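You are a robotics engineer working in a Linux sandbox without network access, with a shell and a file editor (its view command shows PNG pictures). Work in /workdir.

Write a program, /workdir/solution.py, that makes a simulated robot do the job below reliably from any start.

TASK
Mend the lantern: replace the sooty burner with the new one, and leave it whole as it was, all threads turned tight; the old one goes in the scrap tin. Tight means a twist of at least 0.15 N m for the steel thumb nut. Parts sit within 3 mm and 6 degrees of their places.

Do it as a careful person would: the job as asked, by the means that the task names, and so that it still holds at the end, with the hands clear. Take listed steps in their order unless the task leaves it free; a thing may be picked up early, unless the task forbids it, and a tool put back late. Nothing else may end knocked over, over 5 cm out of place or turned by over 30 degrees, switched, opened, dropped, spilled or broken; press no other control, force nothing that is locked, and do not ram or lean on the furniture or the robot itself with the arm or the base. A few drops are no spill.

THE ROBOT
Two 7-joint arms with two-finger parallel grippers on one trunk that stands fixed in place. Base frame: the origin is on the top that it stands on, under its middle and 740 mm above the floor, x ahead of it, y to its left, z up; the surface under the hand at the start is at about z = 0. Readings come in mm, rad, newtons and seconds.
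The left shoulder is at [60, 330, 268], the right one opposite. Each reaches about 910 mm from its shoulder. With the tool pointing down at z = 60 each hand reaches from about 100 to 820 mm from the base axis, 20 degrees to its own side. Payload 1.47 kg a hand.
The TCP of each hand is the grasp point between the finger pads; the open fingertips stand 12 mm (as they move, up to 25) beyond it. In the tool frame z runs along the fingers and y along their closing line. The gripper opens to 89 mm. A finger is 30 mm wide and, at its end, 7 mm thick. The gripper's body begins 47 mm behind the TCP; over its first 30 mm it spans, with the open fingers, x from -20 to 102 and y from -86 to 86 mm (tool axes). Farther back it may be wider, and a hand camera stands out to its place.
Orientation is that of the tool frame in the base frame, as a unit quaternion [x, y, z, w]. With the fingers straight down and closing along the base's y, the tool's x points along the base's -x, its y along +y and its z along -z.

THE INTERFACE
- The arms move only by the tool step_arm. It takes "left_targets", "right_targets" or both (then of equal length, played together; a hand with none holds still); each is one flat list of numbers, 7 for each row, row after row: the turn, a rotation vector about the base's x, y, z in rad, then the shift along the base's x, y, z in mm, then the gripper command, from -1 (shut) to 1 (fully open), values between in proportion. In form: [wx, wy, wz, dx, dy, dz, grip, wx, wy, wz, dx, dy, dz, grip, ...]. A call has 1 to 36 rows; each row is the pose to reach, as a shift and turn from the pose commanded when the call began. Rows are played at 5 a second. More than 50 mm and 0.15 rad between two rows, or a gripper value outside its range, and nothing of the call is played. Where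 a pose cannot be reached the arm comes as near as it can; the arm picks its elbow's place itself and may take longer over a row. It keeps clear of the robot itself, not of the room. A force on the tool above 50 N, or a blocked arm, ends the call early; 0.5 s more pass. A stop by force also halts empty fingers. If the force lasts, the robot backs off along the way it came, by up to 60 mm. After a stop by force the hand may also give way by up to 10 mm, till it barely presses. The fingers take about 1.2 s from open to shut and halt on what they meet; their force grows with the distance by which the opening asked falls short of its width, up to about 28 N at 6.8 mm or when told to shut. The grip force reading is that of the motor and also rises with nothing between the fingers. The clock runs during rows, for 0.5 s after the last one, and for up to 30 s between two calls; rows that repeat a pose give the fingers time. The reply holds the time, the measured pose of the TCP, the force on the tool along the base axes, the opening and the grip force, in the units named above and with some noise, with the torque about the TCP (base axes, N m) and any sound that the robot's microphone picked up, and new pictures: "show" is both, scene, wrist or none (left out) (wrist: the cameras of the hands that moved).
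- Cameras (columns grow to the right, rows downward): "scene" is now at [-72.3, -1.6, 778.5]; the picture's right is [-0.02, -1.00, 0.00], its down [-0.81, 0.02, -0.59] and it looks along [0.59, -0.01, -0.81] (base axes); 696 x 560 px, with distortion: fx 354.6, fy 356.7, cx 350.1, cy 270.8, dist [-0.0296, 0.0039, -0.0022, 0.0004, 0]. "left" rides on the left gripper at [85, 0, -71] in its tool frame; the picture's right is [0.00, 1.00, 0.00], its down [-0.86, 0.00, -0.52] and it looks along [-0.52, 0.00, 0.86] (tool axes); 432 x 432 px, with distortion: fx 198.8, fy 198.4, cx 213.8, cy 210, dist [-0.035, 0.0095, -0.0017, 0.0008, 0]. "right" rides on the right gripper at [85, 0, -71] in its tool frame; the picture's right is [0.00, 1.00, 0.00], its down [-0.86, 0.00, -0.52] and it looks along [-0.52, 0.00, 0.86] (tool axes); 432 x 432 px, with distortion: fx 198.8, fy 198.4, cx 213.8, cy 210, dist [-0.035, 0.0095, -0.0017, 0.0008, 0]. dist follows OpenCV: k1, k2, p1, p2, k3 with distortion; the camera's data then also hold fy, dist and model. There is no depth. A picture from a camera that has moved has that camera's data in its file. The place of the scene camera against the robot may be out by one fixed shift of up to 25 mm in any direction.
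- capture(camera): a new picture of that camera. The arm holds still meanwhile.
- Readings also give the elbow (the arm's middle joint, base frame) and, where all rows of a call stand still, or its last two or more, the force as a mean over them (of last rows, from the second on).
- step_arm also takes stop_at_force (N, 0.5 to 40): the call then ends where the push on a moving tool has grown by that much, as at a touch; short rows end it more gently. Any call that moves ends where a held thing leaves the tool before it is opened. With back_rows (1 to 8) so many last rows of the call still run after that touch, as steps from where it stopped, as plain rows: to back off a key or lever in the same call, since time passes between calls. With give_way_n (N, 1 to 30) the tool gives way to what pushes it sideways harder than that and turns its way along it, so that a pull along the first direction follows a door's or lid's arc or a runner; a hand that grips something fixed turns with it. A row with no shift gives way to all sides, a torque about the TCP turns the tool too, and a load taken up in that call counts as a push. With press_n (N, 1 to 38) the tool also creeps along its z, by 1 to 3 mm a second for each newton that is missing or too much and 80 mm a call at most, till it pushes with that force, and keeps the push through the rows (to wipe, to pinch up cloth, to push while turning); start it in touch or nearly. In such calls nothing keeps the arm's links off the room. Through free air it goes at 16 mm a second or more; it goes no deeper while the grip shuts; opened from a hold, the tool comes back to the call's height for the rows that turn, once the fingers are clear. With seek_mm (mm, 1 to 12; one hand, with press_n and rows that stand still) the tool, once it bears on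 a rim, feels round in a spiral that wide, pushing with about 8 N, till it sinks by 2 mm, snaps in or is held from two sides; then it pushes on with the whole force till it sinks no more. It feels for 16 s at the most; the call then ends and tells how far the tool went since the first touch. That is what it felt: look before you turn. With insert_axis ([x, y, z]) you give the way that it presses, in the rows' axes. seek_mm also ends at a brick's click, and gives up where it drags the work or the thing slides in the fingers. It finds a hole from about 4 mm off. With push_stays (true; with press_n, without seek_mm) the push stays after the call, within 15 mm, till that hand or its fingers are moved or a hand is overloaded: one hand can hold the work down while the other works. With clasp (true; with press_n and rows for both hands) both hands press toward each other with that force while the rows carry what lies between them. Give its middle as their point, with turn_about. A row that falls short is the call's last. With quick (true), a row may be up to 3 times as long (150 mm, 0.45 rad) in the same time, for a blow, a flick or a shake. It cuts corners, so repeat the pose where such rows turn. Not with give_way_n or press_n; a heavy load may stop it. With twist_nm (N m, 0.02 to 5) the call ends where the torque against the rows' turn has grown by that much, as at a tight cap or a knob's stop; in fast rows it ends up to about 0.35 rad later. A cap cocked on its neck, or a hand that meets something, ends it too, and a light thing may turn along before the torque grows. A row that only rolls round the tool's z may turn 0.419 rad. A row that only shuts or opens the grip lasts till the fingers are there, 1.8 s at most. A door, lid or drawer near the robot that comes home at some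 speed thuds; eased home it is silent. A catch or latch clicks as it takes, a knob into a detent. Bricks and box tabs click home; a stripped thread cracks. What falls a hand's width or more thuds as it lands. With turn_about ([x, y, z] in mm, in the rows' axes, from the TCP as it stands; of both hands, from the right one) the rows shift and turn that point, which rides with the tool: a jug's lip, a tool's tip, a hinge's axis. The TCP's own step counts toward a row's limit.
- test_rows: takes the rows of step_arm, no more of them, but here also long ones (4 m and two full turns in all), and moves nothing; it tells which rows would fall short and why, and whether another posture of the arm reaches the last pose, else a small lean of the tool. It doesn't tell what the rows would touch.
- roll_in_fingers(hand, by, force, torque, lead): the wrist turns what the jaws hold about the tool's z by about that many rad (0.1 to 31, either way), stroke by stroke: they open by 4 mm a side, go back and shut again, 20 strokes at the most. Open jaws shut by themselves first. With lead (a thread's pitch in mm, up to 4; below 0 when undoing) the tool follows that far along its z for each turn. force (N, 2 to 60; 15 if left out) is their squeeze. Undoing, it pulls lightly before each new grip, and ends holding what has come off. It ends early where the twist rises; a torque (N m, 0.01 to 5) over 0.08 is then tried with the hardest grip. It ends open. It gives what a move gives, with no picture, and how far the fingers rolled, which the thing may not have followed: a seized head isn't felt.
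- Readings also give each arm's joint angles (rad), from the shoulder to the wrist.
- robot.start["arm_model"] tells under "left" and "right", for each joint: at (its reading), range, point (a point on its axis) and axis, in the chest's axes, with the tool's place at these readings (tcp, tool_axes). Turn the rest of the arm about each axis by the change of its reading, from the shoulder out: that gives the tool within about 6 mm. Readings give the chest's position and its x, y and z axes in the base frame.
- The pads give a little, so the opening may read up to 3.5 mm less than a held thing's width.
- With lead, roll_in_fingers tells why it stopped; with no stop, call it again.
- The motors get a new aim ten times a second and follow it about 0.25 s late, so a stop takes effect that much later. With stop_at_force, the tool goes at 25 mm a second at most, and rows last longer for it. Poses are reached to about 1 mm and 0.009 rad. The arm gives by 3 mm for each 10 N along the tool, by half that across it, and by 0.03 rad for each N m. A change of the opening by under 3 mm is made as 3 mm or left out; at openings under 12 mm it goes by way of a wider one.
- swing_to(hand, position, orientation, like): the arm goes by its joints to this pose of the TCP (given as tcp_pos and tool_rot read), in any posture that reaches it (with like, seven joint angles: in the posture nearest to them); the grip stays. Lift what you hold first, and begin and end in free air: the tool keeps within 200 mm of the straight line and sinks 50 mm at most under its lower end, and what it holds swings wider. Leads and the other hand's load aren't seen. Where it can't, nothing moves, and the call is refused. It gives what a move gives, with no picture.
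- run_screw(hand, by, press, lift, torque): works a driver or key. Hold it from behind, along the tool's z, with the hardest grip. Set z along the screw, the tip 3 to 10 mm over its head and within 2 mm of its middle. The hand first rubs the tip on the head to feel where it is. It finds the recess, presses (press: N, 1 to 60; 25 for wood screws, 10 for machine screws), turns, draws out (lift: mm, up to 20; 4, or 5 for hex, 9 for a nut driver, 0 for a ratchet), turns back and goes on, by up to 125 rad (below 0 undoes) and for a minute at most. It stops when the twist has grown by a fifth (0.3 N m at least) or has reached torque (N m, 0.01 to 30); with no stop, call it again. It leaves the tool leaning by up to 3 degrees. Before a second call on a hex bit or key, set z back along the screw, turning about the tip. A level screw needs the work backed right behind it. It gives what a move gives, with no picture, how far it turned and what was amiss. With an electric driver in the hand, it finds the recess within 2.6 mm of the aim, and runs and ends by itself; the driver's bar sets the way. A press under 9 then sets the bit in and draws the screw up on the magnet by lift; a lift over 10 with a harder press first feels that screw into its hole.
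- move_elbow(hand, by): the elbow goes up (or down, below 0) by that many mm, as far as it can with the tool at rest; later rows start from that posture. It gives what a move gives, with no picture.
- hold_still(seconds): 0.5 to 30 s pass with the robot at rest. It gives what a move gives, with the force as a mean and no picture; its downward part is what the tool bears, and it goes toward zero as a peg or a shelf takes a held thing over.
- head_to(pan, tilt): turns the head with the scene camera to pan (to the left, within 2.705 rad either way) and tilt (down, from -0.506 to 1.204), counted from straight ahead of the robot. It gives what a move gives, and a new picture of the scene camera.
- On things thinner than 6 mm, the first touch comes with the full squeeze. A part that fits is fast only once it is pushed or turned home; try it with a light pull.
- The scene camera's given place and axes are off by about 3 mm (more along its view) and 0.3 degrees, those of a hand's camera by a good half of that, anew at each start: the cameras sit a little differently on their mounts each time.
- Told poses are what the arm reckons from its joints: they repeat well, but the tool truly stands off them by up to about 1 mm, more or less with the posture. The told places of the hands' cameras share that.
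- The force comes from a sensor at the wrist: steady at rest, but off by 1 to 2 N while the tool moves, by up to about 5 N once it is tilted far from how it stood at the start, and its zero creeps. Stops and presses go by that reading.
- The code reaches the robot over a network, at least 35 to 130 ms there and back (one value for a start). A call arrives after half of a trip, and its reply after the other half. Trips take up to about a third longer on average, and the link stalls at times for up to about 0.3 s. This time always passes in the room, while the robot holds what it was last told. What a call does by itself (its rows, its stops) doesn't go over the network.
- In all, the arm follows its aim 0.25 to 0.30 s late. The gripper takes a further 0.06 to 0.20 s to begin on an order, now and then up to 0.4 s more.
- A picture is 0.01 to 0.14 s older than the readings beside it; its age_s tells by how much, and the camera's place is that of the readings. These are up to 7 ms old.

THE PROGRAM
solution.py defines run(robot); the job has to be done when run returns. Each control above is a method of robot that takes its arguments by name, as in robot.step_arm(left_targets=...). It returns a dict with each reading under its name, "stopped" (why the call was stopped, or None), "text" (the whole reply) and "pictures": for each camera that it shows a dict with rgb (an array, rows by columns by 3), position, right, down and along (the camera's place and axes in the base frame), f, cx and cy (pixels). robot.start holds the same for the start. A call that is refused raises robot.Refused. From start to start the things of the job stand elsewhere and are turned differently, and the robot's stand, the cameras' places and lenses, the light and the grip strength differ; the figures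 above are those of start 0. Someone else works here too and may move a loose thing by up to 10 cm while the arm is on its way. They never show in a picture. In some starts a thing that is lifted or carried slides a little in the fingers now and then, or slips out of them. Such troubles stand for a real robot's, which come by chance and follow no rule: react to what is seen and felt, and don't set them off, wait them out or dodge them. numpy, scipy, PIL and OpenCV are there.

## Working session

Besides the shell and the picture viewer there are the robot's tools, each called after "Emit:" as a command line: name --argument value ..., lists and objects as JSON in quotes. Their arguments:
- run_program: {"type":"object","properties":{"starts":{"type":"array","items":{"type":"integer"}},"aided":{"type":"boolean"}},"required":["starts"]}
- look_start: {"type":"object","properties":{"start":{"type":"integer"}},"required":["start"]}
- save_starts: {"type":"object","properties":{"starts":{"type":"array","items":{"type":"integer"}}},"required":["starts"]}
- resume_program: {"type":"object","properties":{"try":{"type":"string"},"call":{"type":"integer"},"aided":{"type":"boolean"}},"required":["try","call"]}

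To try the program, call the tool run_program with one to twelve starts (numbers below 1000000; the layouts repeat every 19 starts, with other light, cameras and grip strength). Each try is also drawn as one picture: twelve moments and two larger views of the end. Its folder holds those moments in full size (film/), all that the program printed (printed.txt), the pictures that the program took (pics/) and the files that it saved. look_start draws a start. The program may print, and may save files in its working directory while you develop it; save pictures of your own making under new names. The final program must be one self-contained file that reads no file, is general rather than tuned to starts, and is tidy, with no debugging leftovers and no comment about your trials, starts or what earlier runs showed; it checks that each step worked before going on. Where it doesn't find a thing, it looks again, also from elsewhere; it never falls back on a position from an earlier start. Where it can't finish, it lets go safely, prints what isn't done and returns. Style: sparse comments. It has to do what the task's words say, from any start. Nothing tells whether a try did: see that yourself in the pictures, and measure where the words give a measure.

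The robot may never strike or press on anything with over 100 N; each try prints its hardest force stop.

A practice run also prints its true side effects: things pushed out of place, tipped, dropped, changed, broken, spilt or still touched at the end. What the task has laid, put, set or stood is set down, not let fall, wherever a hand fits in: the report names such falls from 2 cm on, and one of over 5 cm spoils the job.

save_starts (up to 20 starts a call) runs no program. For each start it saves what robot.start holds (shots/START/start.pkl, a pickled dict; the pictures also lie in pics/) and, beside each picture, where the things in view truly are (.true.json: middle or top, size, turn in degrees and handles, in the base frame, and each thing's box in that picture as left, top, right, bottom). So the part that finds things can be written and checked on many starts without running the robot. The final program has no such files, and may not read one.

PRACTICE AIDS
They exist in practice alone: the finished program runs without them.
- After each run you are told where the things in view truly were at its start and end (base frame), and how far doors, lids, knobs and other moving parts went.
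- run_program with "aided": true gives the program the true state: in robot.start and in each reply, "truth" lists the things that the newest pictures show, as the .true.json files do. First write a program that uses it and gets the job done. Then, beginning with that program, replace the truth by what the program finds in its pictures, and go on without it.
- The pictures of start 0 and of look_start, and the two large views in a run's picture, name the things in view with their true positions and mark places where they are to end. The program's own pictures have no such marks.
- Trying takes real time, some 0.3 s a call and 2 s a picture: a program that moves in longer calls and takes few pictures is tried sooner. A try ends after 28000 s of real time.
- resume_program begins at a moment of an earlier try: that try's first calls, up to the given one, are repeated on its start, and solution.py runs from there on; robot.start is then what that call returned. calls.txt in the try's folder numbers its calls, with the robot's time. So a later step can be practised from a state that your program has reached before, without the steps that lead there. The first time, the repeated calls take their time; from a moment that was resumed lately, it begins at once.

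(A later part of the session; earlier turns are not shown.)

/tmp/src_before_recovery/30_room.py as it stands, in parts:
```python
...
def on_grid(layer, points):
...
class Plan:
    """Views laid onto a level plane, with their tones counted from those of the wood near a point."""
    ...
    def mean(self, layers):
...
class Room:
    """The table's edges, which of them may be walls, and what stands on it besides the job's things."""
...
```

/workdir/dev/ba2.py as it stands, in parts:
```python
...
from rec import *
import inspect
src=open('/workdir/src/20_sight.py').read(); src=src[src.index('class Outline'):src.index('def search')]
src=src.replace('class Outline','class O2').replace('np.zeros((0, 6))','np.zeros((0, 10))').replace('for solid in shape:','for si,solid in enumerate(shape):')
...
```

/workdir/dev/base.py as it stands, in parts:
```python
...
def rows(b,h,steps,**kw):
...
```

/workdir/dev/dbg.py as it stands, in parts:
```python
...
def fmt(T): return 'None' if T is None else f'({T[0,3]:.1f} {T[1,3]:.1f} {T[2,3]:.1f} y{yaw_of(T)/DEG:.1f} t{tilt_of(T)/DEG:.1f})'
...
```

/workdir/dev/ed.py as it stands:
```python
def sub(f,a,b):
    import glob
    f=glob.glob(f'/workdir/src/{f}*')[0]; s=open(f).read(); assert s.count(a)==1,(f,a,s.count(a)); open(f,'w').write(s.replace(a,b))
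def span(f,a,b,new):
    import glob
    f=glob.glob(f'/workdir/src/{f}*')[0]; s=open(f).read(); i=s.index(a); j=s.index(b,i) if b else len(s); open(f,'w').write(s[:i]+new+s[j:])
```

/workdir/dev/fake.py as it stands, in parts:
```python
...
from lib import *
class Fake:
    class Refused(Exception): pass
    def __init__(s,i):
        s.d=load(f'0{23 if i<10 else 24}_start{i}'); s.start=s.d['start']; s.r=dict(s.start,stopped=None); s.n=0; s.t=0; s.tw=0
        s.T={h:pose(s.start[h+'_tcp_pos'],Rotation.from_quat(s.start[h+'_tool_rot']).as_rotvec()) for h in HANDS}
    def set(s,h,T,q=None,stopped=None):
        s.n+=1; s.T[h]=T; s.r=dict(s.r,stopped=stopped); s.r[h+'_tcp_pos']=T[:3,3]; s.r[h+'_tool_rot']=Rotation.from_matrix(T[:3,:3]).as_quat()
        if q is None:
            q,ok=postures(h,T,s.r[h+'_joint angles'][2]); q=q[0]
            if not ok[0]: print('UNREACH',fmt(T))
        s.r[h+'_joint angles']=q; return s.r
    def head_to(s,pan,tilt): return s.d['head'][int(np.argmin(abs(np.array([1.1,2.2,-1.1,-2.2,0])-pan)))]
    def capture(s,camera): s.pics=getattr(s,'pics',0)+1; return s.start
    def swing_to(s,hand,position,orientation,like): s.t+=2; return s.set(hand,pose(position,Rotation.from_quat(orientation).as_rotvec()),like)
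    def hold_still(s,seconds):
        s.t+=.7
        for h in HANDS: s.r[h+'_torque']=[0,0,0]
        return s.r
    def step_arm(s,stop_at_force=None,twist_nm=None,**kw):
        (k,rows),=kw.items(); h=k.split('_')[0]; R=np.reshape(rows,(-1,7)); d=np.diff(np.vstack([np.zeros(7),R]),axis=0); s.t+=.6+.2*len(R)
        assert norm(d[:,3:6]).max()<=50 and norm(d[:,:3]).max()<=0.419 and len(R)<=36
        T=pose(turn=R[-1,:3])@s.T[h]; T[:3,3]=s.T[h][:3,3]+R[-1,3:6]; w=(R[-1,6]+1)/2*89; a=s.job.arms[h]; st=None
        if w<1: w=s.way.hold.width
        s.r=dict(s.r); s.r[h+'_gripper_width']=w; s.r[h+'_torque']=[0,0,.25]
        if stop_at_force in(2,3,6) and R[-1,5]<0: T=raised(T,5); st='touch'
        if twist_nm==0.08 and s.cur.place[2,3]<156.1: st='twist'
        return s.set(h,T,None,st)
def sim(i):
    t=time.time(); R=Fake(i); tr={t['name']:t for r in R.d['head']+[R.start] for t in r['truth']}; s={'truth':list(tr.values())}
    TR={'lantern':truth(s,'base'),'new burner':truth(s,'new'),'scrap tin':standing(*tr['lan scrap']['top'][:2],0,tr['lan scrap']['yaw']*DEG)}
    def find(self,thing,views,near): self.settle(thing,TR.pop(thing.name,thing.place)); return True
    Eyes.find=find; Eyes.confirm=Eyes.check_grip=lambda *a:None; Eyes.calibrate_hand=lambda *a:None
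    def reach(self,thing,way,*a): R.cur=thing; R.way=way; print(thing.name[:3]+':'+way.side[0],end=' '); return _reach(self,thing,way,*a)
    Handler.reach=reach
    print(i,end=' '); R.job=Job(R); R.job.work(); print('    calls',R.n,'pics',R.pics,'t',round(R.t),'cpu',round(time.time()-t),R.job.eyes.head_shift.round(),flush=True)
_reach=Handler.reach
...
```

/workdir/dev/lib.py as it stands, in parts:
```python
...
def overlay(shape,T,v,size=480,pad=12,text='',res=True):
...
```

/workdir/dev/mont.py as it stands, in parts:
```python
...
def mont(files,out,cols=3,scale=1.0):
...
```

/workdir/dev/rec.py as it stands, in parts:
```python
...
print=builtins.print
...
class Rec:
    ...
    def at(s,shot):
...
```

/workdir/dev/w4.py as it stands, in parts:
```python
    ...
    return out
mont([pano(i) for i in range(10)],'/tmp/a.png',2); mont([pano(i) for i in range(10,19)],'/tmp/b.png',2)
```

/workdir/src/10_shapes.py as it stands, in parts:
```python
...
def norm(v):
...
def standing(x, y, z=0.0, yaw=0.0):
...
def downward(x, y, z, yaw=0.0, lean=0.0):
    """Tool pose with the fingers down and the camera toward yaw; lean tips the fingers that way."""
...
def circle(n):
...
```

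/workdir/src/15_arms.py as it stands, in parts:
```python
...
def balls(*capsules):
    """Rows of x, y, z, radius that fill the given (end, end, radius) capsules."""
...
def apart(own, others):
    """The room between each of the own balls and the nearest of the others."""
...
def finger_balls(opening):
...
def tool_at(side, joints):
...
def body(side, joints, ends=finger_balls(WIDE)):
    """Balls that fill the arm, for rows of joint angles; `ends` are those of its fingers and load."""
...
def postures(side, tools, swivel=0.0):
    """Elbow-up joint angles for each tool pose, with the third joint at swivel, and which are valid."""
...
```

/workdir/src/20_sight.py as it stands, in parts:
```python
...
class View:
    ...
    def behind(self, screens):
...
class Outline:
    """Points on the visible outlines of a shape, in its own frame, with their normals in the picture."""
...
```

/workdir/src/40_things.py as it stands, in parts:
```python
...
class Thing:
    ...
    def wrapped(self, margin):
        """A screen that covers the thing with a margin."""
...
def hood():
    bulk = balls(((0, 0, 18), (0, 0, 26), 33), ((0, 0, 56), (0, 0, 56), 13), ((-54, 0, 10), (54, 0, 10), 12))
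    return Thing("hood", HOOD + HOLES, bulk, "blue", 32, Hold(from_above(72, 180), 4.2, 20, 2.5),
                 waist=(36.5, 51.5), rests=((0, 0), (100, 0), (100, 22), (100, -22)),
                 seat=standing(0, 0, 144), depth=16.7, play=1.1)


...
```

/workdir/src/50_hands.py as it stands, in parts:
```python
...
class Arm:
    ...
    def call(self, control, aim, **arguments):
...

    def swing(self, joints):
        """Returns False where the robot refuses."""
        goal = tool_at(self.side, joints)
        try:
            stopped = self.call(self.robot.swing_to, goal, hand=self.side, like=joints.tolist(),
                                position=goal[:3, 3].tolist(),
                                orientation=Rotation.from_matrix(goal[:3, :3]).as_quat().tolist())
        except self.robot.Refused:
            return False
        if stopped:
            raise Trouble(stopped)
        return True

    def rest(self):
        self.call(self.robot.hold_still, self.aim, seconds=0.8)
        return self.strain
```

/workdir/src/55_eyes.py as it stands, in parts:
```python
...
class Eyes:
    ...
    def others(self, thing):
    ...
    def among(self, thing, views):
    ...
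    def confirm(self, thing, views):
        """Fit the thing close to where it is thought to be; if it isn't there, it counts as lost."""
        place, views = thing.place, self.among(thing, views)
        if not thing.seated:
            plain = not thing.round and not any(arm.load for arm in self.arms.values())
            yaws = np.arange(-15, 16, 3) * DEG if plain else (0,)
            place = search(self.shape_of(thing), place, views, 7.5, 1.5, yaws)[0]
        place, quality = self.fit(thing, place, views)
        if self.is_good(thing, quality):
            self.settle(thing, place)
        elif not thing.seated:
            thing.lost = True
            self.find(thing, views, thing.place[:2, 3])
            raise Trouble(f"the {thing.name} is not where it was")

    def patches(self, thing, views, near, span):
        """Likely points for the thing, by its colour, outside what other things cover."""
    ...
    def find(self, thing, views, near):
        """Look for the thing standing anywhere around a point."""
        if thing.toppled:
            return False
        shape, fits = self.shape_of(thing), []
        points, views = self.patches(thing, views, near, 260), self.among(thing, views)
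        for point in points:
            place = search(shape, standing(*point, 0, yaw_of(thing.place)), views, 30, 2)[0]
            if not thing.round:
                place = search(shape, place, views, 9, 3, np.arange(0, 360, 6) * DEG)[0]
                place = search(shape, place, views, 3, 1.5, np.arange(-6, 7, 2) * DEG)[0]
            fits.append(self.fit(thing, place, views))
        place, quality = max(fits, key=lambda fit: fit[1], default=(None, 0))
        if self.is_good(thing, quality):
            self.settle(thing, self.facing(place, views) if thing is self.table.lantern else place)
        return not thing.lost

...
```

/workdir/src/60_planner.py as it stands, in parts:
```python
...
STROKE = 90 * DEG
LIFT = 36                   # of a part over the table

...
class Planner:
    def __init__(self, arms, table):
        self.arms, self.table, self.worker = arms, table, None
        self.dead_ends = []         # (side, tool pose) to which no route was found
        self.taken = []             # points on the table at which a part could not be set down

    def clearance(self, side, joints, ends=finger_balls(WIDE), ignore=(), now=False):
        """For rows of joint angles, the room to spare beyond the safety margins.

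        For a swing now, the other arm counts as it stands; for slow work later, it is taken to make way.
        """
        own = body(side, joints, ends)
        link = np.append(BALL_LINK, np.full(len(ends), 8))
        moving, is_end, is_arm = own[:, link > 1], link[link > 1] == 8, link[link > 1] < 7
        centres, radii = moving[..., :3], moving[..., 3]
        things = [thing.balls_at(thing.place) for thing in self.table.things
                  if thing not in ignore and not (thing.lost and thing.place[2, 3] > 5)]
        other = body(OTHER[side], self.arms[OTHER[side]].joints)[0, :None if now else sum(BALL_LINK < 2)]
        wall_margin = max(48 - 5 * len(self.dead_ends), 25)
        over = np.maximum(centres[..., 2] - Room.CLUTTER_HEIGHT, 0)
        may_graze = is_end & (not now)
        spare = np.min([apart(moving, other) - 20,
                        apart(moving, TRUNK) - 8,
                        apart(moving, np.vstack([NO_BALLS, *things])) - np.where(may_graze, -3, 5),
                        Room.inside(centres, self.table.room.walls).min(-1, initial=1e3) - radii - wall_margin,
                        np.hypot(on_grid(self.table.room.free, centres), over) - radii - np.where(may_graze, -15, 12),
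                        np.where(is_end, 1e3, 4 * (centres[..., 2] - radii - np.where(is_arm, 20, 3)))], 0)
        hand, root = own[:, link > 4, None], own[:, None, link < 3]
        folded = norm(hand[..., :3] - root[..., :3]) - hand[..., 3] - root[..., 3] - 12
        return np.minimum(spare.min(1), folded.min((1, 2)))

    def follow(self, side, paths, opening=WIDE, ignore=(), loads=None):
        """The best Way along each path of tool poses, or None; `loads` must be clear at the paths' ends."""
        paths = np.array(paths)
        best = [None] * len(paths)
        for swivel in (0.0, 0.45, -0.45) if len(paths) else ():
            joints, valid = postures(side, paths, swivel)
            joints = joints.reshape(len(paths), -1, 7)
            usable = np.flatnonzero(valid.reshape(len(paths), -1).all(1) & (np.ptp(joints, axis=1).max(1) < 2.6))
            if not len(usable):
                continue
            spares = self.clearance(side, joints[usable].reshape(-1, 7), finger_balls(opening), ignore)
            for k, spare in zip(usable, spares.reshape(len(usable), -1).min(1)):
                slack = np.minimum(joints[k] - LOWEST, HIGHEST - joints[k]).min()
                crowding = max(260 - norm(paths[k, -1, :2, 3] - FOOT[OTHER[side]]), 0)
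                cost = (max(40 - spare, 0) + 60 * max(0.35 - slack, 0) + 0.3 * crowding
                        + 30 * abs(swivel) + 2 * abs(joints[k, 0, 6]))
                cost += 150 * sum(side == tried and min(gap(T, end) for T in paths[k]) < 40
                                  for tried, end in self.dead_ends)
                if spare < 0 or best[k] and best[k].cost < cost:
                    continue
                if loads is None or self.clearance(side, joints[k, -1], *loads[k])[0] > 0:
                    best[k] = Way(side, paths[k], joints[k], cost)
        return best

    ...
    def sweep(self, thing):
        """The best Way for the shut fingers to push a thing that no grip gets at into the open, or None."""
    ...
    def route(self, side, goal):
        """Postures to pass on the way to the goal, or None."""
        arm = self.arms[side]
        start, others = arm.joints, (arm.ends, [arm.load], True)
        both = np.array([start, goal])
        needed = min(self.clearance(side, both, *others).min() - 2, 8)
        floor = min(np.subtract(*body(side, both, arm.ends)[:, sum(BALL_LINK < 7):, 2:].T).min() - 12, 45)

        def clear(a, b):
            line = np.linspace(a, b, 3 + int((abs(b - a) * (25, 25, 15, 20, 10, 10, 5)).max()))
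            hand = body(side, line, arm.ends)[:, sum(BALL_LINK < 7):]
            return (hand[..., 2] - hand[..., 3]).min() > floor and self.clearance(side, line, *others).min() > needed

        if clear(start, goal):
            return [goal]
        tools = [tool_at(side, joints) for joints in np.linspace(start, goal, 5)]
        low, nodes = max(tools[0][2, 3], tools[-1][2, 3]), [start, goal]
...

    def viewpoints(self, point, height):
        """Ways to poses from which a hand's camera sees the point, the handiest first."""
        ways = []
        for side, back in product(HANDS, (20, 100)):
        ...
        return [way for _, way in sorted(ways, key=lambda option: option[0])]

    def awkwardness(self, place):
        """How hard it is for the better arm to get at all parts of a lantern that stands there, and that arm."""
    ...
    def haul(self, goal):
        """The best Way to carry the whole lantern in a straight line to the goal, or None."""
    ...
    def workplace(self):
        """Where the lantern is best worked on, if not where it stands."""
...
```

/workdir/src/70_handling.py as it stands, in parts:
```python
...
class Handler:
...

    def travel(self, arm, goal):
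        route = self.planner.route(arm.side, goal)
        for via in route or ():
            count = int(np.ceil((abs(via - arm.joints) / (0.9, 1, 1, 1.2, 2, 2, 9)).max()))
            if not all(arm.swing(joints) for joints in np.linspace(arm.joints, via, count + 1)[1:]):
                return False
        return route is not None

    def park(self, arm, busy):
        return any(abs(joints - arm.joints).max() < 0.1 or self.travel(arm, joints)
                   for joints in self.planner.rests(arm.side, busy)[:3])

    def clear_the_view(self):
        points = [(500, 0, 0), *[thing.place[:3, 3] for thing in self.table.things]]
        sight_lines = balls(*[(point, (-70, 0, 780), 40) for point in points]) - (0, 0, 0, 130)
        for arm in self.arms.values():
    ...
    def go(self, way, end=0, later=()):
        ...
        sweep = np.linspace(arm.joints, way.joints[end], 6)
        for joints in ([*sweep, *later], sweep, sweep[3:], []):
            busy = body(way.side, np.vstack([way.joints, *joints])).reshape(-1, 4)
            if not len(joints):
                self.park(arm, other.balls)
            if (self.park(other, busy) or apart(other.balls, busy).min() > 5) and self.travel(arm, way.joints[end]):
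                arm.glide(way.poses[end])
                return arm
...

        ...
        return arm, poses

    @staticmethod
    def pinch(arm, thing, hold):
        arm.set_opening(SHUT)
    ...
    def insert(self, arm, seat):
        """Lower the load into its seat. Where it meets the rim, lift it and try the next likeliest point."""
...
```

```bash
cd /workdir/dev
cat > w6.py <<'E'
from rec import *
from rec import _true
R=Rec('029_start244'); ims=[]
print([ (s['n'],s['side']) for s in R.shots[:14]])
arm,v=R.at(26); th=R.T.tin; print(fmt(th.place),fmt(arm.tool))
screens=[o.wrapped(5) for o in R.eyes.others(th)]
plan=Plan([v.behind(screens)],10,th.place[:2,3]); where=(norm(GRID-th.place[:2,3])<260)
print(plan.patches('grey',th.radius,where))
ims=[v.rgb[...,::-1].astype(np.uint8),overlay(TIN,standing(593.5,-168,0,75*DEG),R.eyes.among(th,[v])[0],432,40)]
mont(ims,'/tmp/a.png',2)
E
python w6.py
```

```text
[(1, 'scene'), (2, 'scene'), (3, 'scene'), (4, 'scene'), (5, 'scene'), (9, 'scene'), (10, 'scene'), (11, 'scene'), (15, 'left'), (20, 'right'), (26, 'left'), (30, 'left'), (35, 'left'), (38, 'left')]
(390.0 -105.0 0.0 y0.0 t0.0) (380.6 -87.9 289.4 y-60.1 t179.9)
[(array([ 595., -155.]), np.float32(0.7430514)), (array([ 355., -105.]), np.float32(0.628651))]
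```

View /tmp/a.png

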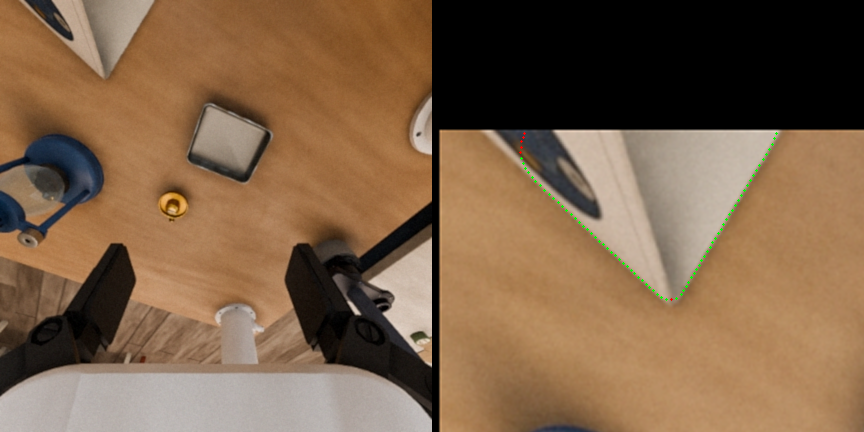

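```bash
cd /workdir/dev; cp -r ../src /tmp/src_029; cat > /tmp/e1.py <<'E'
import sys; sys.path.insert(0,'/workdir/dev')
from ed import *
# walls
sub('60','''        self.taken = []             # points on the table at which a part could not be set down
''','''        self.taken = []             # points on the table at which a part could not be set down
        self.bumps = {side: np.zeros((0, 7)) for side in HANDS}     # postures in which an arm was stopped
''')
sub('60','''        wall_margin = max(48 - 5 * len(self.dead_ends), 25)
''','')
sub('60','''                        Room.inside(centres, self.table.room.walls).min(-1, initial=1e3) - radii - wall_margin,
''','''                        self.table.room.from_walls(moving) - 45,
''')
sub('60','''        return np.minimum(spare.min(1), folded.min((1, 2)))
''','''        bumped = 300 * cdist(np.atleast_2d(joints)[:, :4], self.bumps[side][:, :4]).min(1, initial=9) - 90
        return np.min([spare.min(1), folded.min((1, 2)), bumped], 0)

    def risk(self, side, joints):
        """For rows of joint angles, a cost for being where a sill or a frame may jut from a wall."""
        own = body(side, joints)
        near = (100 - self.table.room.from_walls(own)) * (own[..., 2] > Room.CLUTTER_HEIGHT + 60)
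        return (near.max(1).clip(0) / 15) ** 2
''')
sub('30','''    @staticmethod
    def inside(points, edges):''','''    def from_walls(self, some_balls):
        return self.inside(some_balls, self.walls).min(-1, initial=1e3) - some_balls[..., 3]

    @staticmethod
    def inside(points, edges):''')
sub('60','''            spares = self.clearance(side, joints[usable].reshape(-1, 7), finger_balls(opening), ignore)
            for k, spare in zip(usable, spares.reshape(len(usable), -1).min(1)):
''','''            rows = joints[usable].reshape(-1, 7)
            spares = self.clearance(side, rows, finger_balls(opening), ignore).reshape(len(usable), -1).min(1)
            for k, spare, risk in zip(usable, spares, self.risk(side, rows).reshape(len(usable), -1).max(1)):
''')
sub('60','''                cost = (max(40 - spare, 0) + 60 * max(0.35 - slack, 0) + 0.3 * crowding
''','''                cost = (max(40 - spare, 0) + 25 * risk + 60 * max(0.35 - slack, 0) + 0.3 * crowding
''')
span('60','''        def clear(a, b):''','''    def viewpoints''','''        weights = np.array([1, 1.5, 0.5, 1.5, 0.3, 0.3, 0.3])

        def toll(a, b):
            """The cost of a swing for each unit of its length; 0 where it is not clear."""
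            line = np.linspace(a, b, 3 + int((abs(b - a) * (25, 25, 15, 20, 10, 10, 5)).max()))
            hand = body(side, line, arm.ends)[:, sum(BALL_LINK < 7):]
            clear = (hand[..., 2] - hand[..., 3]).min() > floor and self.clearance(side, line, *others).min() > needed
            return 1 + self.risk(side, line).mean() if clear else 0

        if 0 < toll(start, goal) < 1.3:
            return [goal]
        nodes = self.waypoints(side, start, goal)
        nodes = np.vstack([both, nodes[self.clearance(side, nodes, *others) > needed]])
        lengths, risks = cdist(nodes * weights, nodes * weights) + 0.15, self.risk(side, nodes)
        costs, checked = lengths * (1 + (risks + risks[:, None]) / 2), set()
        doubts = list(product((0, 1), range(len(nodes))))
        for _ in range(600):
            for a, b in doubts:
                costs[a, b] = costs[b, a] = lengths[a, b] * toll(nodes[a], nodes[b])
                checked |= {(a, b), (b, a)}
            onward, chain = dijkstra(costs, indices=1, return_predecessors=True)[1], [0]
            while onward[chain[-1]] >= 0:
                chain.append(onward[chain[-1]])
            doubts = [pair for pair in zip(chain, chain[1:]) if pair not in checked]
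            if not doubts:
                return list(nodes[chain[1:]]) or None
        return None

    def waypoints(self, side, start, goal):
        """Postures around the straight way, with the hand nearer, farther and higher."""
        tools = [tool_at(side, joints) for joints in np.linspace(start, goal, 5)]
        low, nodes = max(tools[0][2, 3], tools[-1][2, 3]), []
        for tool, joints in product(tools, (start, goal)):
            out = tool[:2, 3] - FOOT[side]
            lattice = [downward(*(FOOT[side] + out * reach / norm(out)), height, np.arctan2(out[1], out[0]))
                       for reach in (norm(out), 190, 240, 400, 560) for height in (low, low + 50, low + 130, 400, 480)]
            options, valid = postures(side, lattice, joints[2])
            options[:, 6] = joints[6]
            nodes.append(options[valid])
        return np.vstack(nodes)

    def rests(self, side, busy):
        """Postures in which the arm is clear of the room and of the busy balls, the best first."""
        tools = [downward(*(FOOT[side] + reach * out), 390, np.arctan2(out[1], out[0]))
                 for reach in (240, 320, 440) for out in circle(24)]
        joints = np.vstack([rows[valid] for rows, valid in (postures(side, tools, swivel) for swivel in SWIVELS)])
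        room = apart(body(side, joints)[:, sum(BALL_LINK < 2):], busy).min(1)
        spare, here = self.clearance(side, joints, now=True), self.arms[side].joints
        risks = self.risk(side, np.linspace(here, joints, 8).reshape(-1, 7)).reshape(8, -1)
        score = (np.minimum(room, 150) + 3 * np.minimum(room, 40) + 3 * np.minimum(spare, 25)
                 - 30 * (joints[:, 0] + joints[:, 2] + 0.4) ** 2 - 60 * abs(joints[:, 2])
                 - 40 * (abs(joints - here).max(1) > 0.1) - 15 * (risks[-1] + risks.max(0)))
        usable = (spare > 0) & (room > 10)
        return joints[usable][np.argsort(-score[usable])]

''')
sub('60','''[:, sum(BALL_LINK < 7):, 2:].T).min() - 12, 45)

''','''[:, sum(BALL_LINK < 7):, 2:].T).min() - 12, 45)
''')
sub('60','for swivel in (0.0, 0.45, -0.45) if len(paths) else ():','for swivel in SWIVELS if len(paths) else ():')
sub('60','''LIFT = 36 ''','''SWIVELS = (0.0, 0.45, -0.45)
LIFT = 36 ''')
span('50','''    def swing(self, joints):''','''    def rest(self)''','''    def swing(self, joints):
        """Returns why the arm did not get there, if it didn't."""
        goal = tool_at(self.side, joints)
        try:
            return self.call(self.robot.swing_to, goal, hand=self.side, like=joints.tolist(),
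                             position=goal[:3, 3].tolist(),
                             orientation=Rotation.from_matrix(goal[:3, :3]).as_quat().tolist())
        except self.robot.Refused:
            return "refused"

''')
span('70','''    def travel(self, arm, goal):''','''    def park(''','''    def travel(self, arm, goal):
        route = self.planner.route(arm.side, goal)
        for via in route or ():
            count = int(np.ceil((abs(via - arm.joints) / (0.9, 1, 1, 1.2, 2, 2, 9)).max()))
            stages = np.linspace(arm.joints, via, count + 1)
            for before, joints in zip(stages, stages[1:]):
                failure = arm.swing(joints)
                if failure and failure != "refused":
                    self.planner.bumps[arm.side] = np.vstack([self.planner.bumps[arm.side], arm.joints])
                    arm.swing(before)
                if failure:
                    return False
        return route is not None

''')
# finding
sub('55','''            fits.append(self.fit(thing, place, views))
        place, quality = max(fits''','''            place, quality = self.fit(thing, place, views)
            outlines = [Outline(shape, place, view) for view in views]
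            fits.append((place, quality * max(outline.weights.sum() / (outline.whole + 1e-6) for outline in outlines)))
        place, quality = max(fits''')
sub('40','''rests=((0, 0), (100, 0), (100, 22), (100, -22)),''','''rests=((0, 0), *product([100], (-22, 0, 22)), *product([124], (-30, -10, 10, 30))),''')
E
python /tmp/e1.py; python - <<'E'
import re
s=open('/workdir/dev/fake.py').read()
s=s.replace("""def swing_to(s,hand,position,orientation,like): s.t+=2;""","""def swing_to(s,hand,position,orientation,like):
        b=body(hand,np.linspace(s.r[hand+'_joint angles'],like,12)); E=s.job.table.room.edges; w=WIN[s.i]*DEG; e=E[np.argmax(E[:,:2]@[np.cos(w),np.sin(w)])]
        D=np.where(b[...,2]>380,Room.inside(b,e[None])[...,0]-b[...,3],999).min(1); s.sw=getattr(s,'sw',0)+1
        if D.min()<88: print(f'<{hand[0]} {D[0]:.0f} {D.min():.0f} {D[-1]:.0f}>',end=' ')
        s.t+=2;""")
s=s.replace("class Fake:","WIN={**dict.fromkeys((0,2,7,14,16,17),-90),**dict.fromkeys((3,4,5,6,8,9,13,18),0),**dict.fromkeys((1,10,12),-46),11:134,15:-136}\nclass Fake:")
s=s.replace("s.n=0; s.t=0;","s.n=0; s.t=0; s.i=i;").replace("'pics',R.pics,","'swings',R.sw,'pics',R.pics,")
open('/workdir/dev/fake.py','w').write(s)
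E
(timeout 560 python fake.py 15 0 2 12 3 4 8 11 1 5 > /tmp/f1.txt 2>&1 &) ; timeout 560 python fake.py 14 16 17 7 6 9 10 13 18 > /tmp/f2.txt 2>&1; sleep 15; cat /tmp/f1.txt /tmp/f2.txt
```

```text
15 fir:r sec:l hoo:r glo:r soo:r new:r glo:r hoo:r fir:r sec:l The lantern is mended.
    calls 427 swings 57 pics 46 t 710 cpu 20 [ -2.   4. -12.]
0 <r 63 63 98> fir:l sec:l hoo:l glo:l soo:l new:l glo:l hoo:l fir:l sec:l The lantern is mended.
    calls 415 swings 49 pics 43 t 691 cpu 35 [-12.   4. -11.]
2 <r 68 68 89> lan:r <r 137 85 85> <r 85 85 130> fir:l sec:l hoo:l <r 130 79 79> <r 79 68 68> glo:l <r 68 68 93> soo:l new:l glo:l hoo:l <r 93 68 68> fir:l <r 68 68 93> sec:l lan:l The lantern is mended.
    calls 447 swings 57 pics 47 t 740 cpu 37 [ -8.   5. -11.]
12 <r 101 75 75> <r 75 75 130> <r 120 65 65> <r 65 65 139> fir:r sec:r hoo:r glo:r soo:r soo:l <r 108 66 66> <r 66 66 78> <r 78 78 105> new:r <r 105 65 65> <r 65 65 105> glo:r hoo:r fir:r sec:r The lantern is mended.
    calls 456 swings 76 pics 46 t 763 cpu 47 [  3.  -1. -16.]
3 lan:l fir:l sec:l hoo:l glo:l soo:l new:l glo:l hoo:l fir:l sec:l lan:l The lantern is mended.
    calls 447 swings 56 pics 47 t 754 cpu 30 [0. 0. 0.]
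4 lan:r <r 83 83 122> fir:r sec:r hoo:r glo:r soo:r new:r glo:r hoo:r fir:r sec:r lan:r The lantern is mended.
    calls 457 swings 66 pics 47 t 759 cpu 31 [-8.  4.  0.]
8 lan:l fir:l sec:l hoo:l glo:l soo:l soo:r new:r new:l glo:l hoo:l fir:l sec:l lan:l The lantern is mended.
    calls 488 swings 70 pics 53 t 812 cpu 67 [ 9. 17. -1.]
11 fir:r sec:r hoo:r glo:r soo:r new:r glo:r hoo:r fir:r sec:r The lantern is mended.
    calls 434 swings 68 pics 43 t 729 cpu 26 [-19.   3.   5.]
1 fir:r sec:r hoo:r glo:r soo:l new:r glo:r hoo:r fir:r sec:r The lantern is mended.
    calls 438 swings 68 pics 46 t 732 cpu 24 [ -6.  -9. -10.]
14 <r 69 69 114> lan:l fir:l sec:l hoo:l glo:l soo:l new:l glo:l hoo:l fir:l sec:l lan:l The lantern is mended.
    calls 444 swings 53 pics 47 t 733 cpu 36 [-16.   7. -14.]
16 <r 59 59 79> <r 79 79 91> <r 91 84 84> <r 84 84 138> fir:l sec:l hoo:l glo:l soo:l new:l glo:l hoo:l fir:l sec:l The lantern is mended.
    calls 415 swings 49 pics 43 t 691 cpu 28 [-12.  -5. -12.]
17 <r 56 56 138> <r 91 82 100> <r 103 84 95> fir:r sec:r hoo:r <r 105 86 86> <r 86 85 97> glo:r <r 100 85 87> <r 87 87 110> soo:r new:r glo:r hoo:r <r 110 87 87> <r 87 85 100> <r 97 85 86> <r 86 86 105> fir:r <r 105 80 80> <r 80 80 92> <r 94 84 84> <r 84 84 90> <r 90 87 88> sec:r <r 89 84 84> <r 84 84 105> <r 110 87 87> <r 87 87 118> <r 118 86 86> The lantern is mended.
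    calls 424 swings 58 pics 43 t 709 cpu 30 [-13.   1. -13.]
7 <r 59 59 138> lan:r While trying to bring the lantern within easy reach: there is no free way for the right arm
lan:l <r 128 64 64> fir:l sec:l <r 64 60 70> <r 70 63 63> hoo:l glo:l soo:l new:l glo:l hoo:l fir:l sec:l lan:l <r 63 63 88> <r 88 88 128> The lantern is mended.
    calls 447 swings 56 pics 47 t 746 cpu 81 [-9.  4. -8.]
6 lan:r fir:r sec:r hoo:r glo:r soo:r new:r glo:r hoo:r fir:r sec:r lan:r The lantern is mended.
    calls 450 swings 59 pics 47 t 747 cpu 21 [-8. -6. -5.]
9 lan:r fir:l sec:l hoo:l glo:l soo:l new:l glo:l hoo:l fir:l sec:l lan:l The lantern is mended.
    calls 441 swings 51 pics 47 t 743 cpu 34 [-6.  1. -3.]
10 fir:r sec:r hoo:r glo:r soo:r new:r glo:r hoo:r fir:r sec:r The lantern is mended.
    calls 411 swings 45 pics 43 t 683 cpu 24 [  5.  -1. -14.]
13 lan:l fir:l sec:l hoo:l glo:l soo:l new:l glo:l hoo:l fir:l sec:l lan:l The lantern is mended.
    calls 438 swings 47 pics 47 t 727 cpu 25 [-1.  3. -1.]
18 lan:r fir:r sec:r hoo:r glo:r soo:r new:r glo:r hoo:r fir:r sec:r lan:r The lantern is mended.
    calls 445 swings 54 pics 47 t 736 cpu 25 [-10.   6.  -5.]
```

```bash
cd /workdir/dev; cat > /tmp/e2.py <<'E'
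import sys; sys.path.insert(0,'/workdir/dev')
from ed import *
sub('60','- 15 * (risks[-1] + risks.max(0)))','- 60 * risks[-1] - 20 * risks.max(0))')
sub('70','''            if (self.park(other, busy) or apart(other.balls, busy).min() > 5) and self.travel(arm, way.joints[end]):
''','''            if attempt or apart(other.balls[sum(BALL_LINK < 2):], busy).min() < 60:
                self.park(other, busy)
            if apart(other.balls, busy).min() > 5 and self.travel(arm, way.joints[end]):
''')
sub('70','''        for joints in ([*sweep, *later], sweep, sweep[3:], []):
''','''        for attempt, joints in enumerate(([*sweep, *later], sweep, sweep[3:], [])):
''')
E
python /tmp/e2.py; python - <<'E'
s=open('/workdir/dev/fake.py').read()
s=s.replace("if D.min()<88: print(f'<{hand[0]} ","import inspect\n        if D.min()<80: print(f'<{inspect.stack()[4].function}/{inspect.stack()[6].function[:5]} {np.round(like[:4],1)} {hand[0]} ")
open('/workdir/dev/fake.py','w').write(s)
E
(timeout 560 python fake.py 15 0 2 12 3 4 8 11 1 5 > /tmp/f1.txt 2>&1 &) ; timeout 560 python fake.py 14 16 17 7 6 9 10 13 18 > /tmp/f2.txt 2>&1; sleep 30; cat /tmp/f1.txt /tmp/f2.txt
```

```text
15 fir:r sec:l hoo:r glo:r soo:r new:r glo:r hoo:r fir:r sec:l The lantern is mended.
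    calls 427 swings 57 pics 46 t 710 cpu 16 [ -2.   4. -12.]
0 <<genexpr>/clear [-0.2 -0.3  0.4  1.8] r 63 63 98> fir:l sec:l hoo:l glo:l soo:l new:l glo:l hoo:l fir:l sec:l The lantern is mended.
    calls 415 swings 49 pics 43 t 691 cpu 32 [-12.   4. -11.]
2 <<genexpr>/clear [-0.1 -0.2  0.4  1.8] r 68 68 95> lan:r fir:l sec:l hoo:l glo:l soo:l new:l glo:l hoo:l fir:l sec:l lan:l The lantern is mended.
    calls 441 swings 51 pics 47 t 728 cpu 29 [ -8.   5. -11.]
12 <<genexpr>/go [ 2.1 -0.7  0.   1.7] r 101 75 75> <<genexpr>/go [ 1.7 -0.6  0.4  2. ] r 75 75 130> <<genexpr>/go [ 2.  -0.7  0.   1.7] r 120 65 65> <<genexpr>/go [ 1.5 -0.4  0.   1.7] r 65 65 139> fir:r sec:r hoo:r glo:r soo:r soo:l <<genexpr>/go [ 0.6 -0.2  0.   1.6] r 113 76 89> <<genexpr>/go [ 1.9 -0.7  0.   1.7] r 112 66 66> <<genexpr>/go [ 2.4 -0.6  0.   1.8] r 66 66 78> <<genexpr>/go [ 2.4 -0.5  0.   2. ] r 78 78 105> new:r <go/reach [ 2.1 -0.7  0.   1.7] r 105 65 65> <go/reach [ 1.6 -0.5  0.   1.7] r 65 65 105> glo:r hoo:r fir:r sec:r The lantern is mended.
    calls 456 swings 76 pics 46 t 763 cpu 42 [  3.  -1. -16.]
3 lan:l fir:l sec:l hoo:l glo:l soo:l new:l glo:l hoo:l fir:l sec:l lan:l The lantern is mended.
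    calls 447 swings 56 pics 47 t 754 cpu 30 [0. 0. 0.]
4 lan:r fir:r sec:r hoo:r glo:r soo:r new:r glo:r hoo:r fir:r sec:r lan:r The lantern is mended.
    calls 453 swings 62 pics 47 t 751 cpu 31 [-8.  4.  0.]
8 lan:l fir:l sec:l hoo:l glo:l soo:l soo:r new:r new:l glo:l hoo:l fir:l sec:l lan:l The lantern is mended.
    calls 488 swings 70 pics 53 t 812 cpu 53 [ 9. 17. -1.]
11 fir:r sec:r hoo:r glo:r soo:r new:r glo:r hoo:r fir:r sec:r The lantern is mended.
    calls 440 swings 74 pics 43 t 741 cpu 31 [-19.   3.   5.]
1 fir:r sec:r hoo:r glo:r soo:l new:r glo:r hoo:r fir:r sec:r The lantern is mended.
    calls 438 swings 68 pics 46 t 732 cpu 24 [ -6.  -9. -10.]
5 lan:r fir:r sec:r hoo:r glo:r soo:r new:r glo:r hoo:r fir:r sec:r lan:r The lantern is mended.
    calls 440 swings 49 pics 47 t 725 cpu 23 [-8. -0.  1.]
14 <<genexpr>/clear [-0.2 -0.6  0.3  2. ] r 69 69 114> lan:l fir:l sec:l hoo:l glo:l soo:l new:l glo:l hoo:l fir:l sec:l lan:l The lantern is mended.
    calls 444 swings 53 pics 47 t 733 cpu 32 [-16.   7. -14.]
16 <<genexpr>/clear [ 0.  -0.1  0.4  1.7] r 59 59 91> fir:l sec:l hoo:l glo:l soo:l new:l glo:l hoo:l fir:l sec:l The lantern is mended.
    calls 413 swings 47 pics 43 t 687 cpu 24 [-12.  -5. -12.]
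17 <<genexpr>/clear [-0.7 -0.9  0.4  2.2] r 56 56 138> fir:r sec:r hoo:r glo:r soo:r new:r glo:r hoo:r fir:r sec:r The lantern is mended.
    calls 424 swings 58 pics 43 t 709 cpu 25 [-13.   1. -13.]
7 <<genexpr>/clear [-0.7 -0.9  0.4  2.2] r 59 59 138> lan:r While trying to bring the lantern within easy reach: there is no free way for the right arm
lan:l <<genexpr>/go [-0.9 -0.9  0.4  2.2] r 128 64 64> fir:l sec:l <<genexpr>/go [-0.5 -0.2  0.4  1.6] r 64 60 70> <<genexpr>/go [-0.5 -0.1  0.4  1.7] r 70 63 63> hoo:l glo:l soo:l new:l glo:l hoo:l fir:l sec:l lan:l <<genexpr>/clear [-0.5 -0.3  0.4  1.8] r 63 63 88> The lantern is mended.
    calls 447 swings 56 pics 47 t 746 cpu 89 [-9.  4. -8.]
6 lan:r fir:r sec:r hoo:r glo:r soo:r new:r glo:r hoo:r fir:r sec:r lan:r The lantern is mended.
    calls 444 swings 53 pics 47 t 735 cpu 23 [-8. -6. -5.]
9 lan:r fir:l sec:l hoo:l glo:l soo:l new:l glo:l hoo:l fir:l sec:l lan:l The lantern is mended.
    calls 441 swings 51 pics 47 t 743 cpu 32 [-6.  1. -3.]
10 fir:r sec:r hoo:r glo:r soo:r new:r glo:r hoo:r fir:r sec:r The lantern is mended.
    calls 411 swings 45 pics 43 t 683 cpu 21 [  5.  -1. -14.]
13 lan:l fir:l sec:l hoo:l glo:l soo:l new:l glo:l hoo:l fir:l sec:l lan:l The lantern is mended.
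    calls 438 swings 47 pics 47 t 727 cpu 22 [-1.  3. -1.]
18 lan:r fir:r sec:r hoo:r glo:r soo:r new:r glo:r hoo:r fir:r sec:r lan:r The lantern is mended.
    calls 442 swings 51 pics 47 t 730 cpu 25 [-10.   6.  -5.]
```

```bash
cd /workdir/dev; cat > /tmp/e3.py <<'E'
import sys; sys.path.insert(0,'/workdir/dev')
from ed import *
span('30','''    def from_walls(self''','''    @staticmethod
    def inside''','''    def from_walls(self, some_balls):
        """The room between balls and the walls. What juts from a wall is only seen, as clutter, where it is low."""
        jutting = 30 * (some_balls[..., 2] > self.CLUTTER_HEIGHT + 60)
        return self.inside(some_balls, self.walls).min(-1, initial=1e3) - some_balls[..., 3] - jutting

''')
sub('60','''                        self.table.room.from_walls(moving) - 45,
''','''                        room.from_walls(moving) - wall_margin,
''')
sub('60','''        over = np.maximum(centres''','''        room, wall_margin = self.table.room, max(40 - 3 * len(self.dead_ends), 25)
        if now:
            wall_margin = min(wall_margin, room.from_walls(self.arms[side].balls[sum(BALL_LINK < 2):]).min() - 10)
        over = np.maximum(centres''')
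sub('60','np.hypot(on_grid(self.table.room.free, centres), over)','np.hypot(on_grid(room.free, centres), over)')
span('60','''        """For rows of joint angles, a cost for being''','''    def follow''','''        """For rows of joint angles, a cost for coming near a wall with the upper part of the arm."""
        own = body(side, joints)
        near = (70 - self.table.room.from_walls(own)) * (own[..., 2] > Room.CLUTTER_HEIGHT)
        return (near.max(1).clip(0) / 15) ** 2

''')
E
python /tmp/e3.py; cat > w7.py <<'E'
from fake import *
def bring(self):
    P=self.planner; T=self.table; a=P.awkwardness(T.lantern.place); g=P.workplace()
    print(fmt(T.lantern.place),round(min(a[0],999)),a[1],'->',g is not None and (fmt(g),round(P.awkwardness(g)[0]),P.awkwardness(g)[1],'haul',P.haul(g).side,round(P.haul(g).cost)),end=' ')
Job.bring_near=bring; _steps=Job.steps; Job.steps=lambda s:_steps(s)[:2]
for i in map(int,sys.argv[1:]): sim(i)
E
(timeout 560 python w7.py 15 0 2 12 3 4 8 11 1 5 > /tmp/f1.txt 2>&1 &) ; timeout 560 python w7.py 14 16 17 7 6 9 10 13 18 > /tmp/f2.txt 2>&1; sleep 30; cat /tmp/f1.txt /tmp/f2.txt | grep -v calls | sed 's/<<[^ ]* //; s/The lantern is mended.//'
```

```text
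15 (345.0 -16.0 0.0 y65.0 t0.0) 1 right -> False 
0 [-0.2 -0.3  0.4  1.8] r 63 63 98> (647.0 75.0 0.0 y-151.0 t0.0) 20 left -> False 
2 [-0.1 -0.2  0.4  1.8] r 68 68 95> (684.0 33.0 0.0 y-131.0 t0.0) 999 left -> ('(625.0 55.0 0.0 y-131.0 t0.0)', 3, 'left', 'haul', 'left', 22) 
12 [ 1.8 -0.7  0.   1.7] r 189 79 79> <<genexpr>/go [ 2.4 -0.6  0.   1.8] r 79 79 88> (291.0 74.0 0.0 y-139.0 t0.0) 35 right -> False 
3 (38.0 187.0 0.0 y-101.0 t0.0) 999 left -> ('(380.0 90.0 0.0 y-101.0 t0.0)', 2, 'left', 'haul', 'left', 72) 
4 (170.0 116.0 0.0 y-90.0 t0.0) 50 right -> ('(240.0 90.0 0.0 y-90.0 t0.0)', 2, 'right', 'haul', 'right', 14) 
8 (234.0 402.0 0.0 y-111.0 t0.0) 999 left -> ('(65.0 650.0 0.0 y-111.0 t0.0)', 1, 'left', 'haul', 'left', 65) 
11 (194.0 -78.0 0.0 y58.0 t0.0) 8 right -> False 
1 (330.0 72.0 0.0 y-134.0 t0.0) 1 right -> False 
5 (191.0 174.0 0.0 y-104.0 t0.0) 61 right -> ('(240.0 125.0 0.0 y-104.0 t0.0)', 4, 'right', 'haul', 'right', 15) 
14 [-0.2 -0.6  0.3  2. ] r 69 69 114> (600.0 -11.0 0.0 y-166.0 t0.0) 999 left -> ('(590.0 55.0 0.0 y-166.0 t0.0)', 2, 'left', 'haul', 'left', 14) 
16 [ 0.  -0.1  0.4  1.7] r 59 59 91> (595.0 88.0 0.0 y173.0 t0.0) 1 left -> False 
17 [-0.7 -0.9  0.4  2.2] r 56 56 138> (506.0 -82.0 0.0 y179.0 t0.0) 17 left -> False 
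7 [-0.7 -0.9  0.4  2.2] r 59 59 138> (620.0 -7.0 0.0 y-158.0 t0.0) 999 left -> ('(590.0 -50.0 0.0 y-158.0 t0.0)', 1, 'right', 'haul', 'right', 14) 
6 (100.0 151.0 0.0 y-124.0 t0.0) 999 left -> ('(205.0 90.0 0.0 y-124.0 t0.0)', 1, 'right', 'haul', 'right', 16) 
9 (250.0 345.0 0.0 y-43.0 t0.0) 999 left -> ('(380.0 20.0 0.0 y-43.0 t0.0)', 1, 'left', 'haul', 'right', 67) 
10 (356.0 72.0 0.0 y-168.0 t0.0) 2 right -> False 
13 (110.0 185.0 0.0 y-88.0 t0.0) 999 left -> ('(345.0 160.0 0.0 y-88.0 t0.0)', 2, 'left', 'haul', 'left', 27) 
18 (234.0 222.0 0.0 y-56.0 t0.0) 90 right -> ('(275.0 125.0 0.0 y-56.0 t0.0)', 6, 'right', 'haul', 'right', 14) 
```

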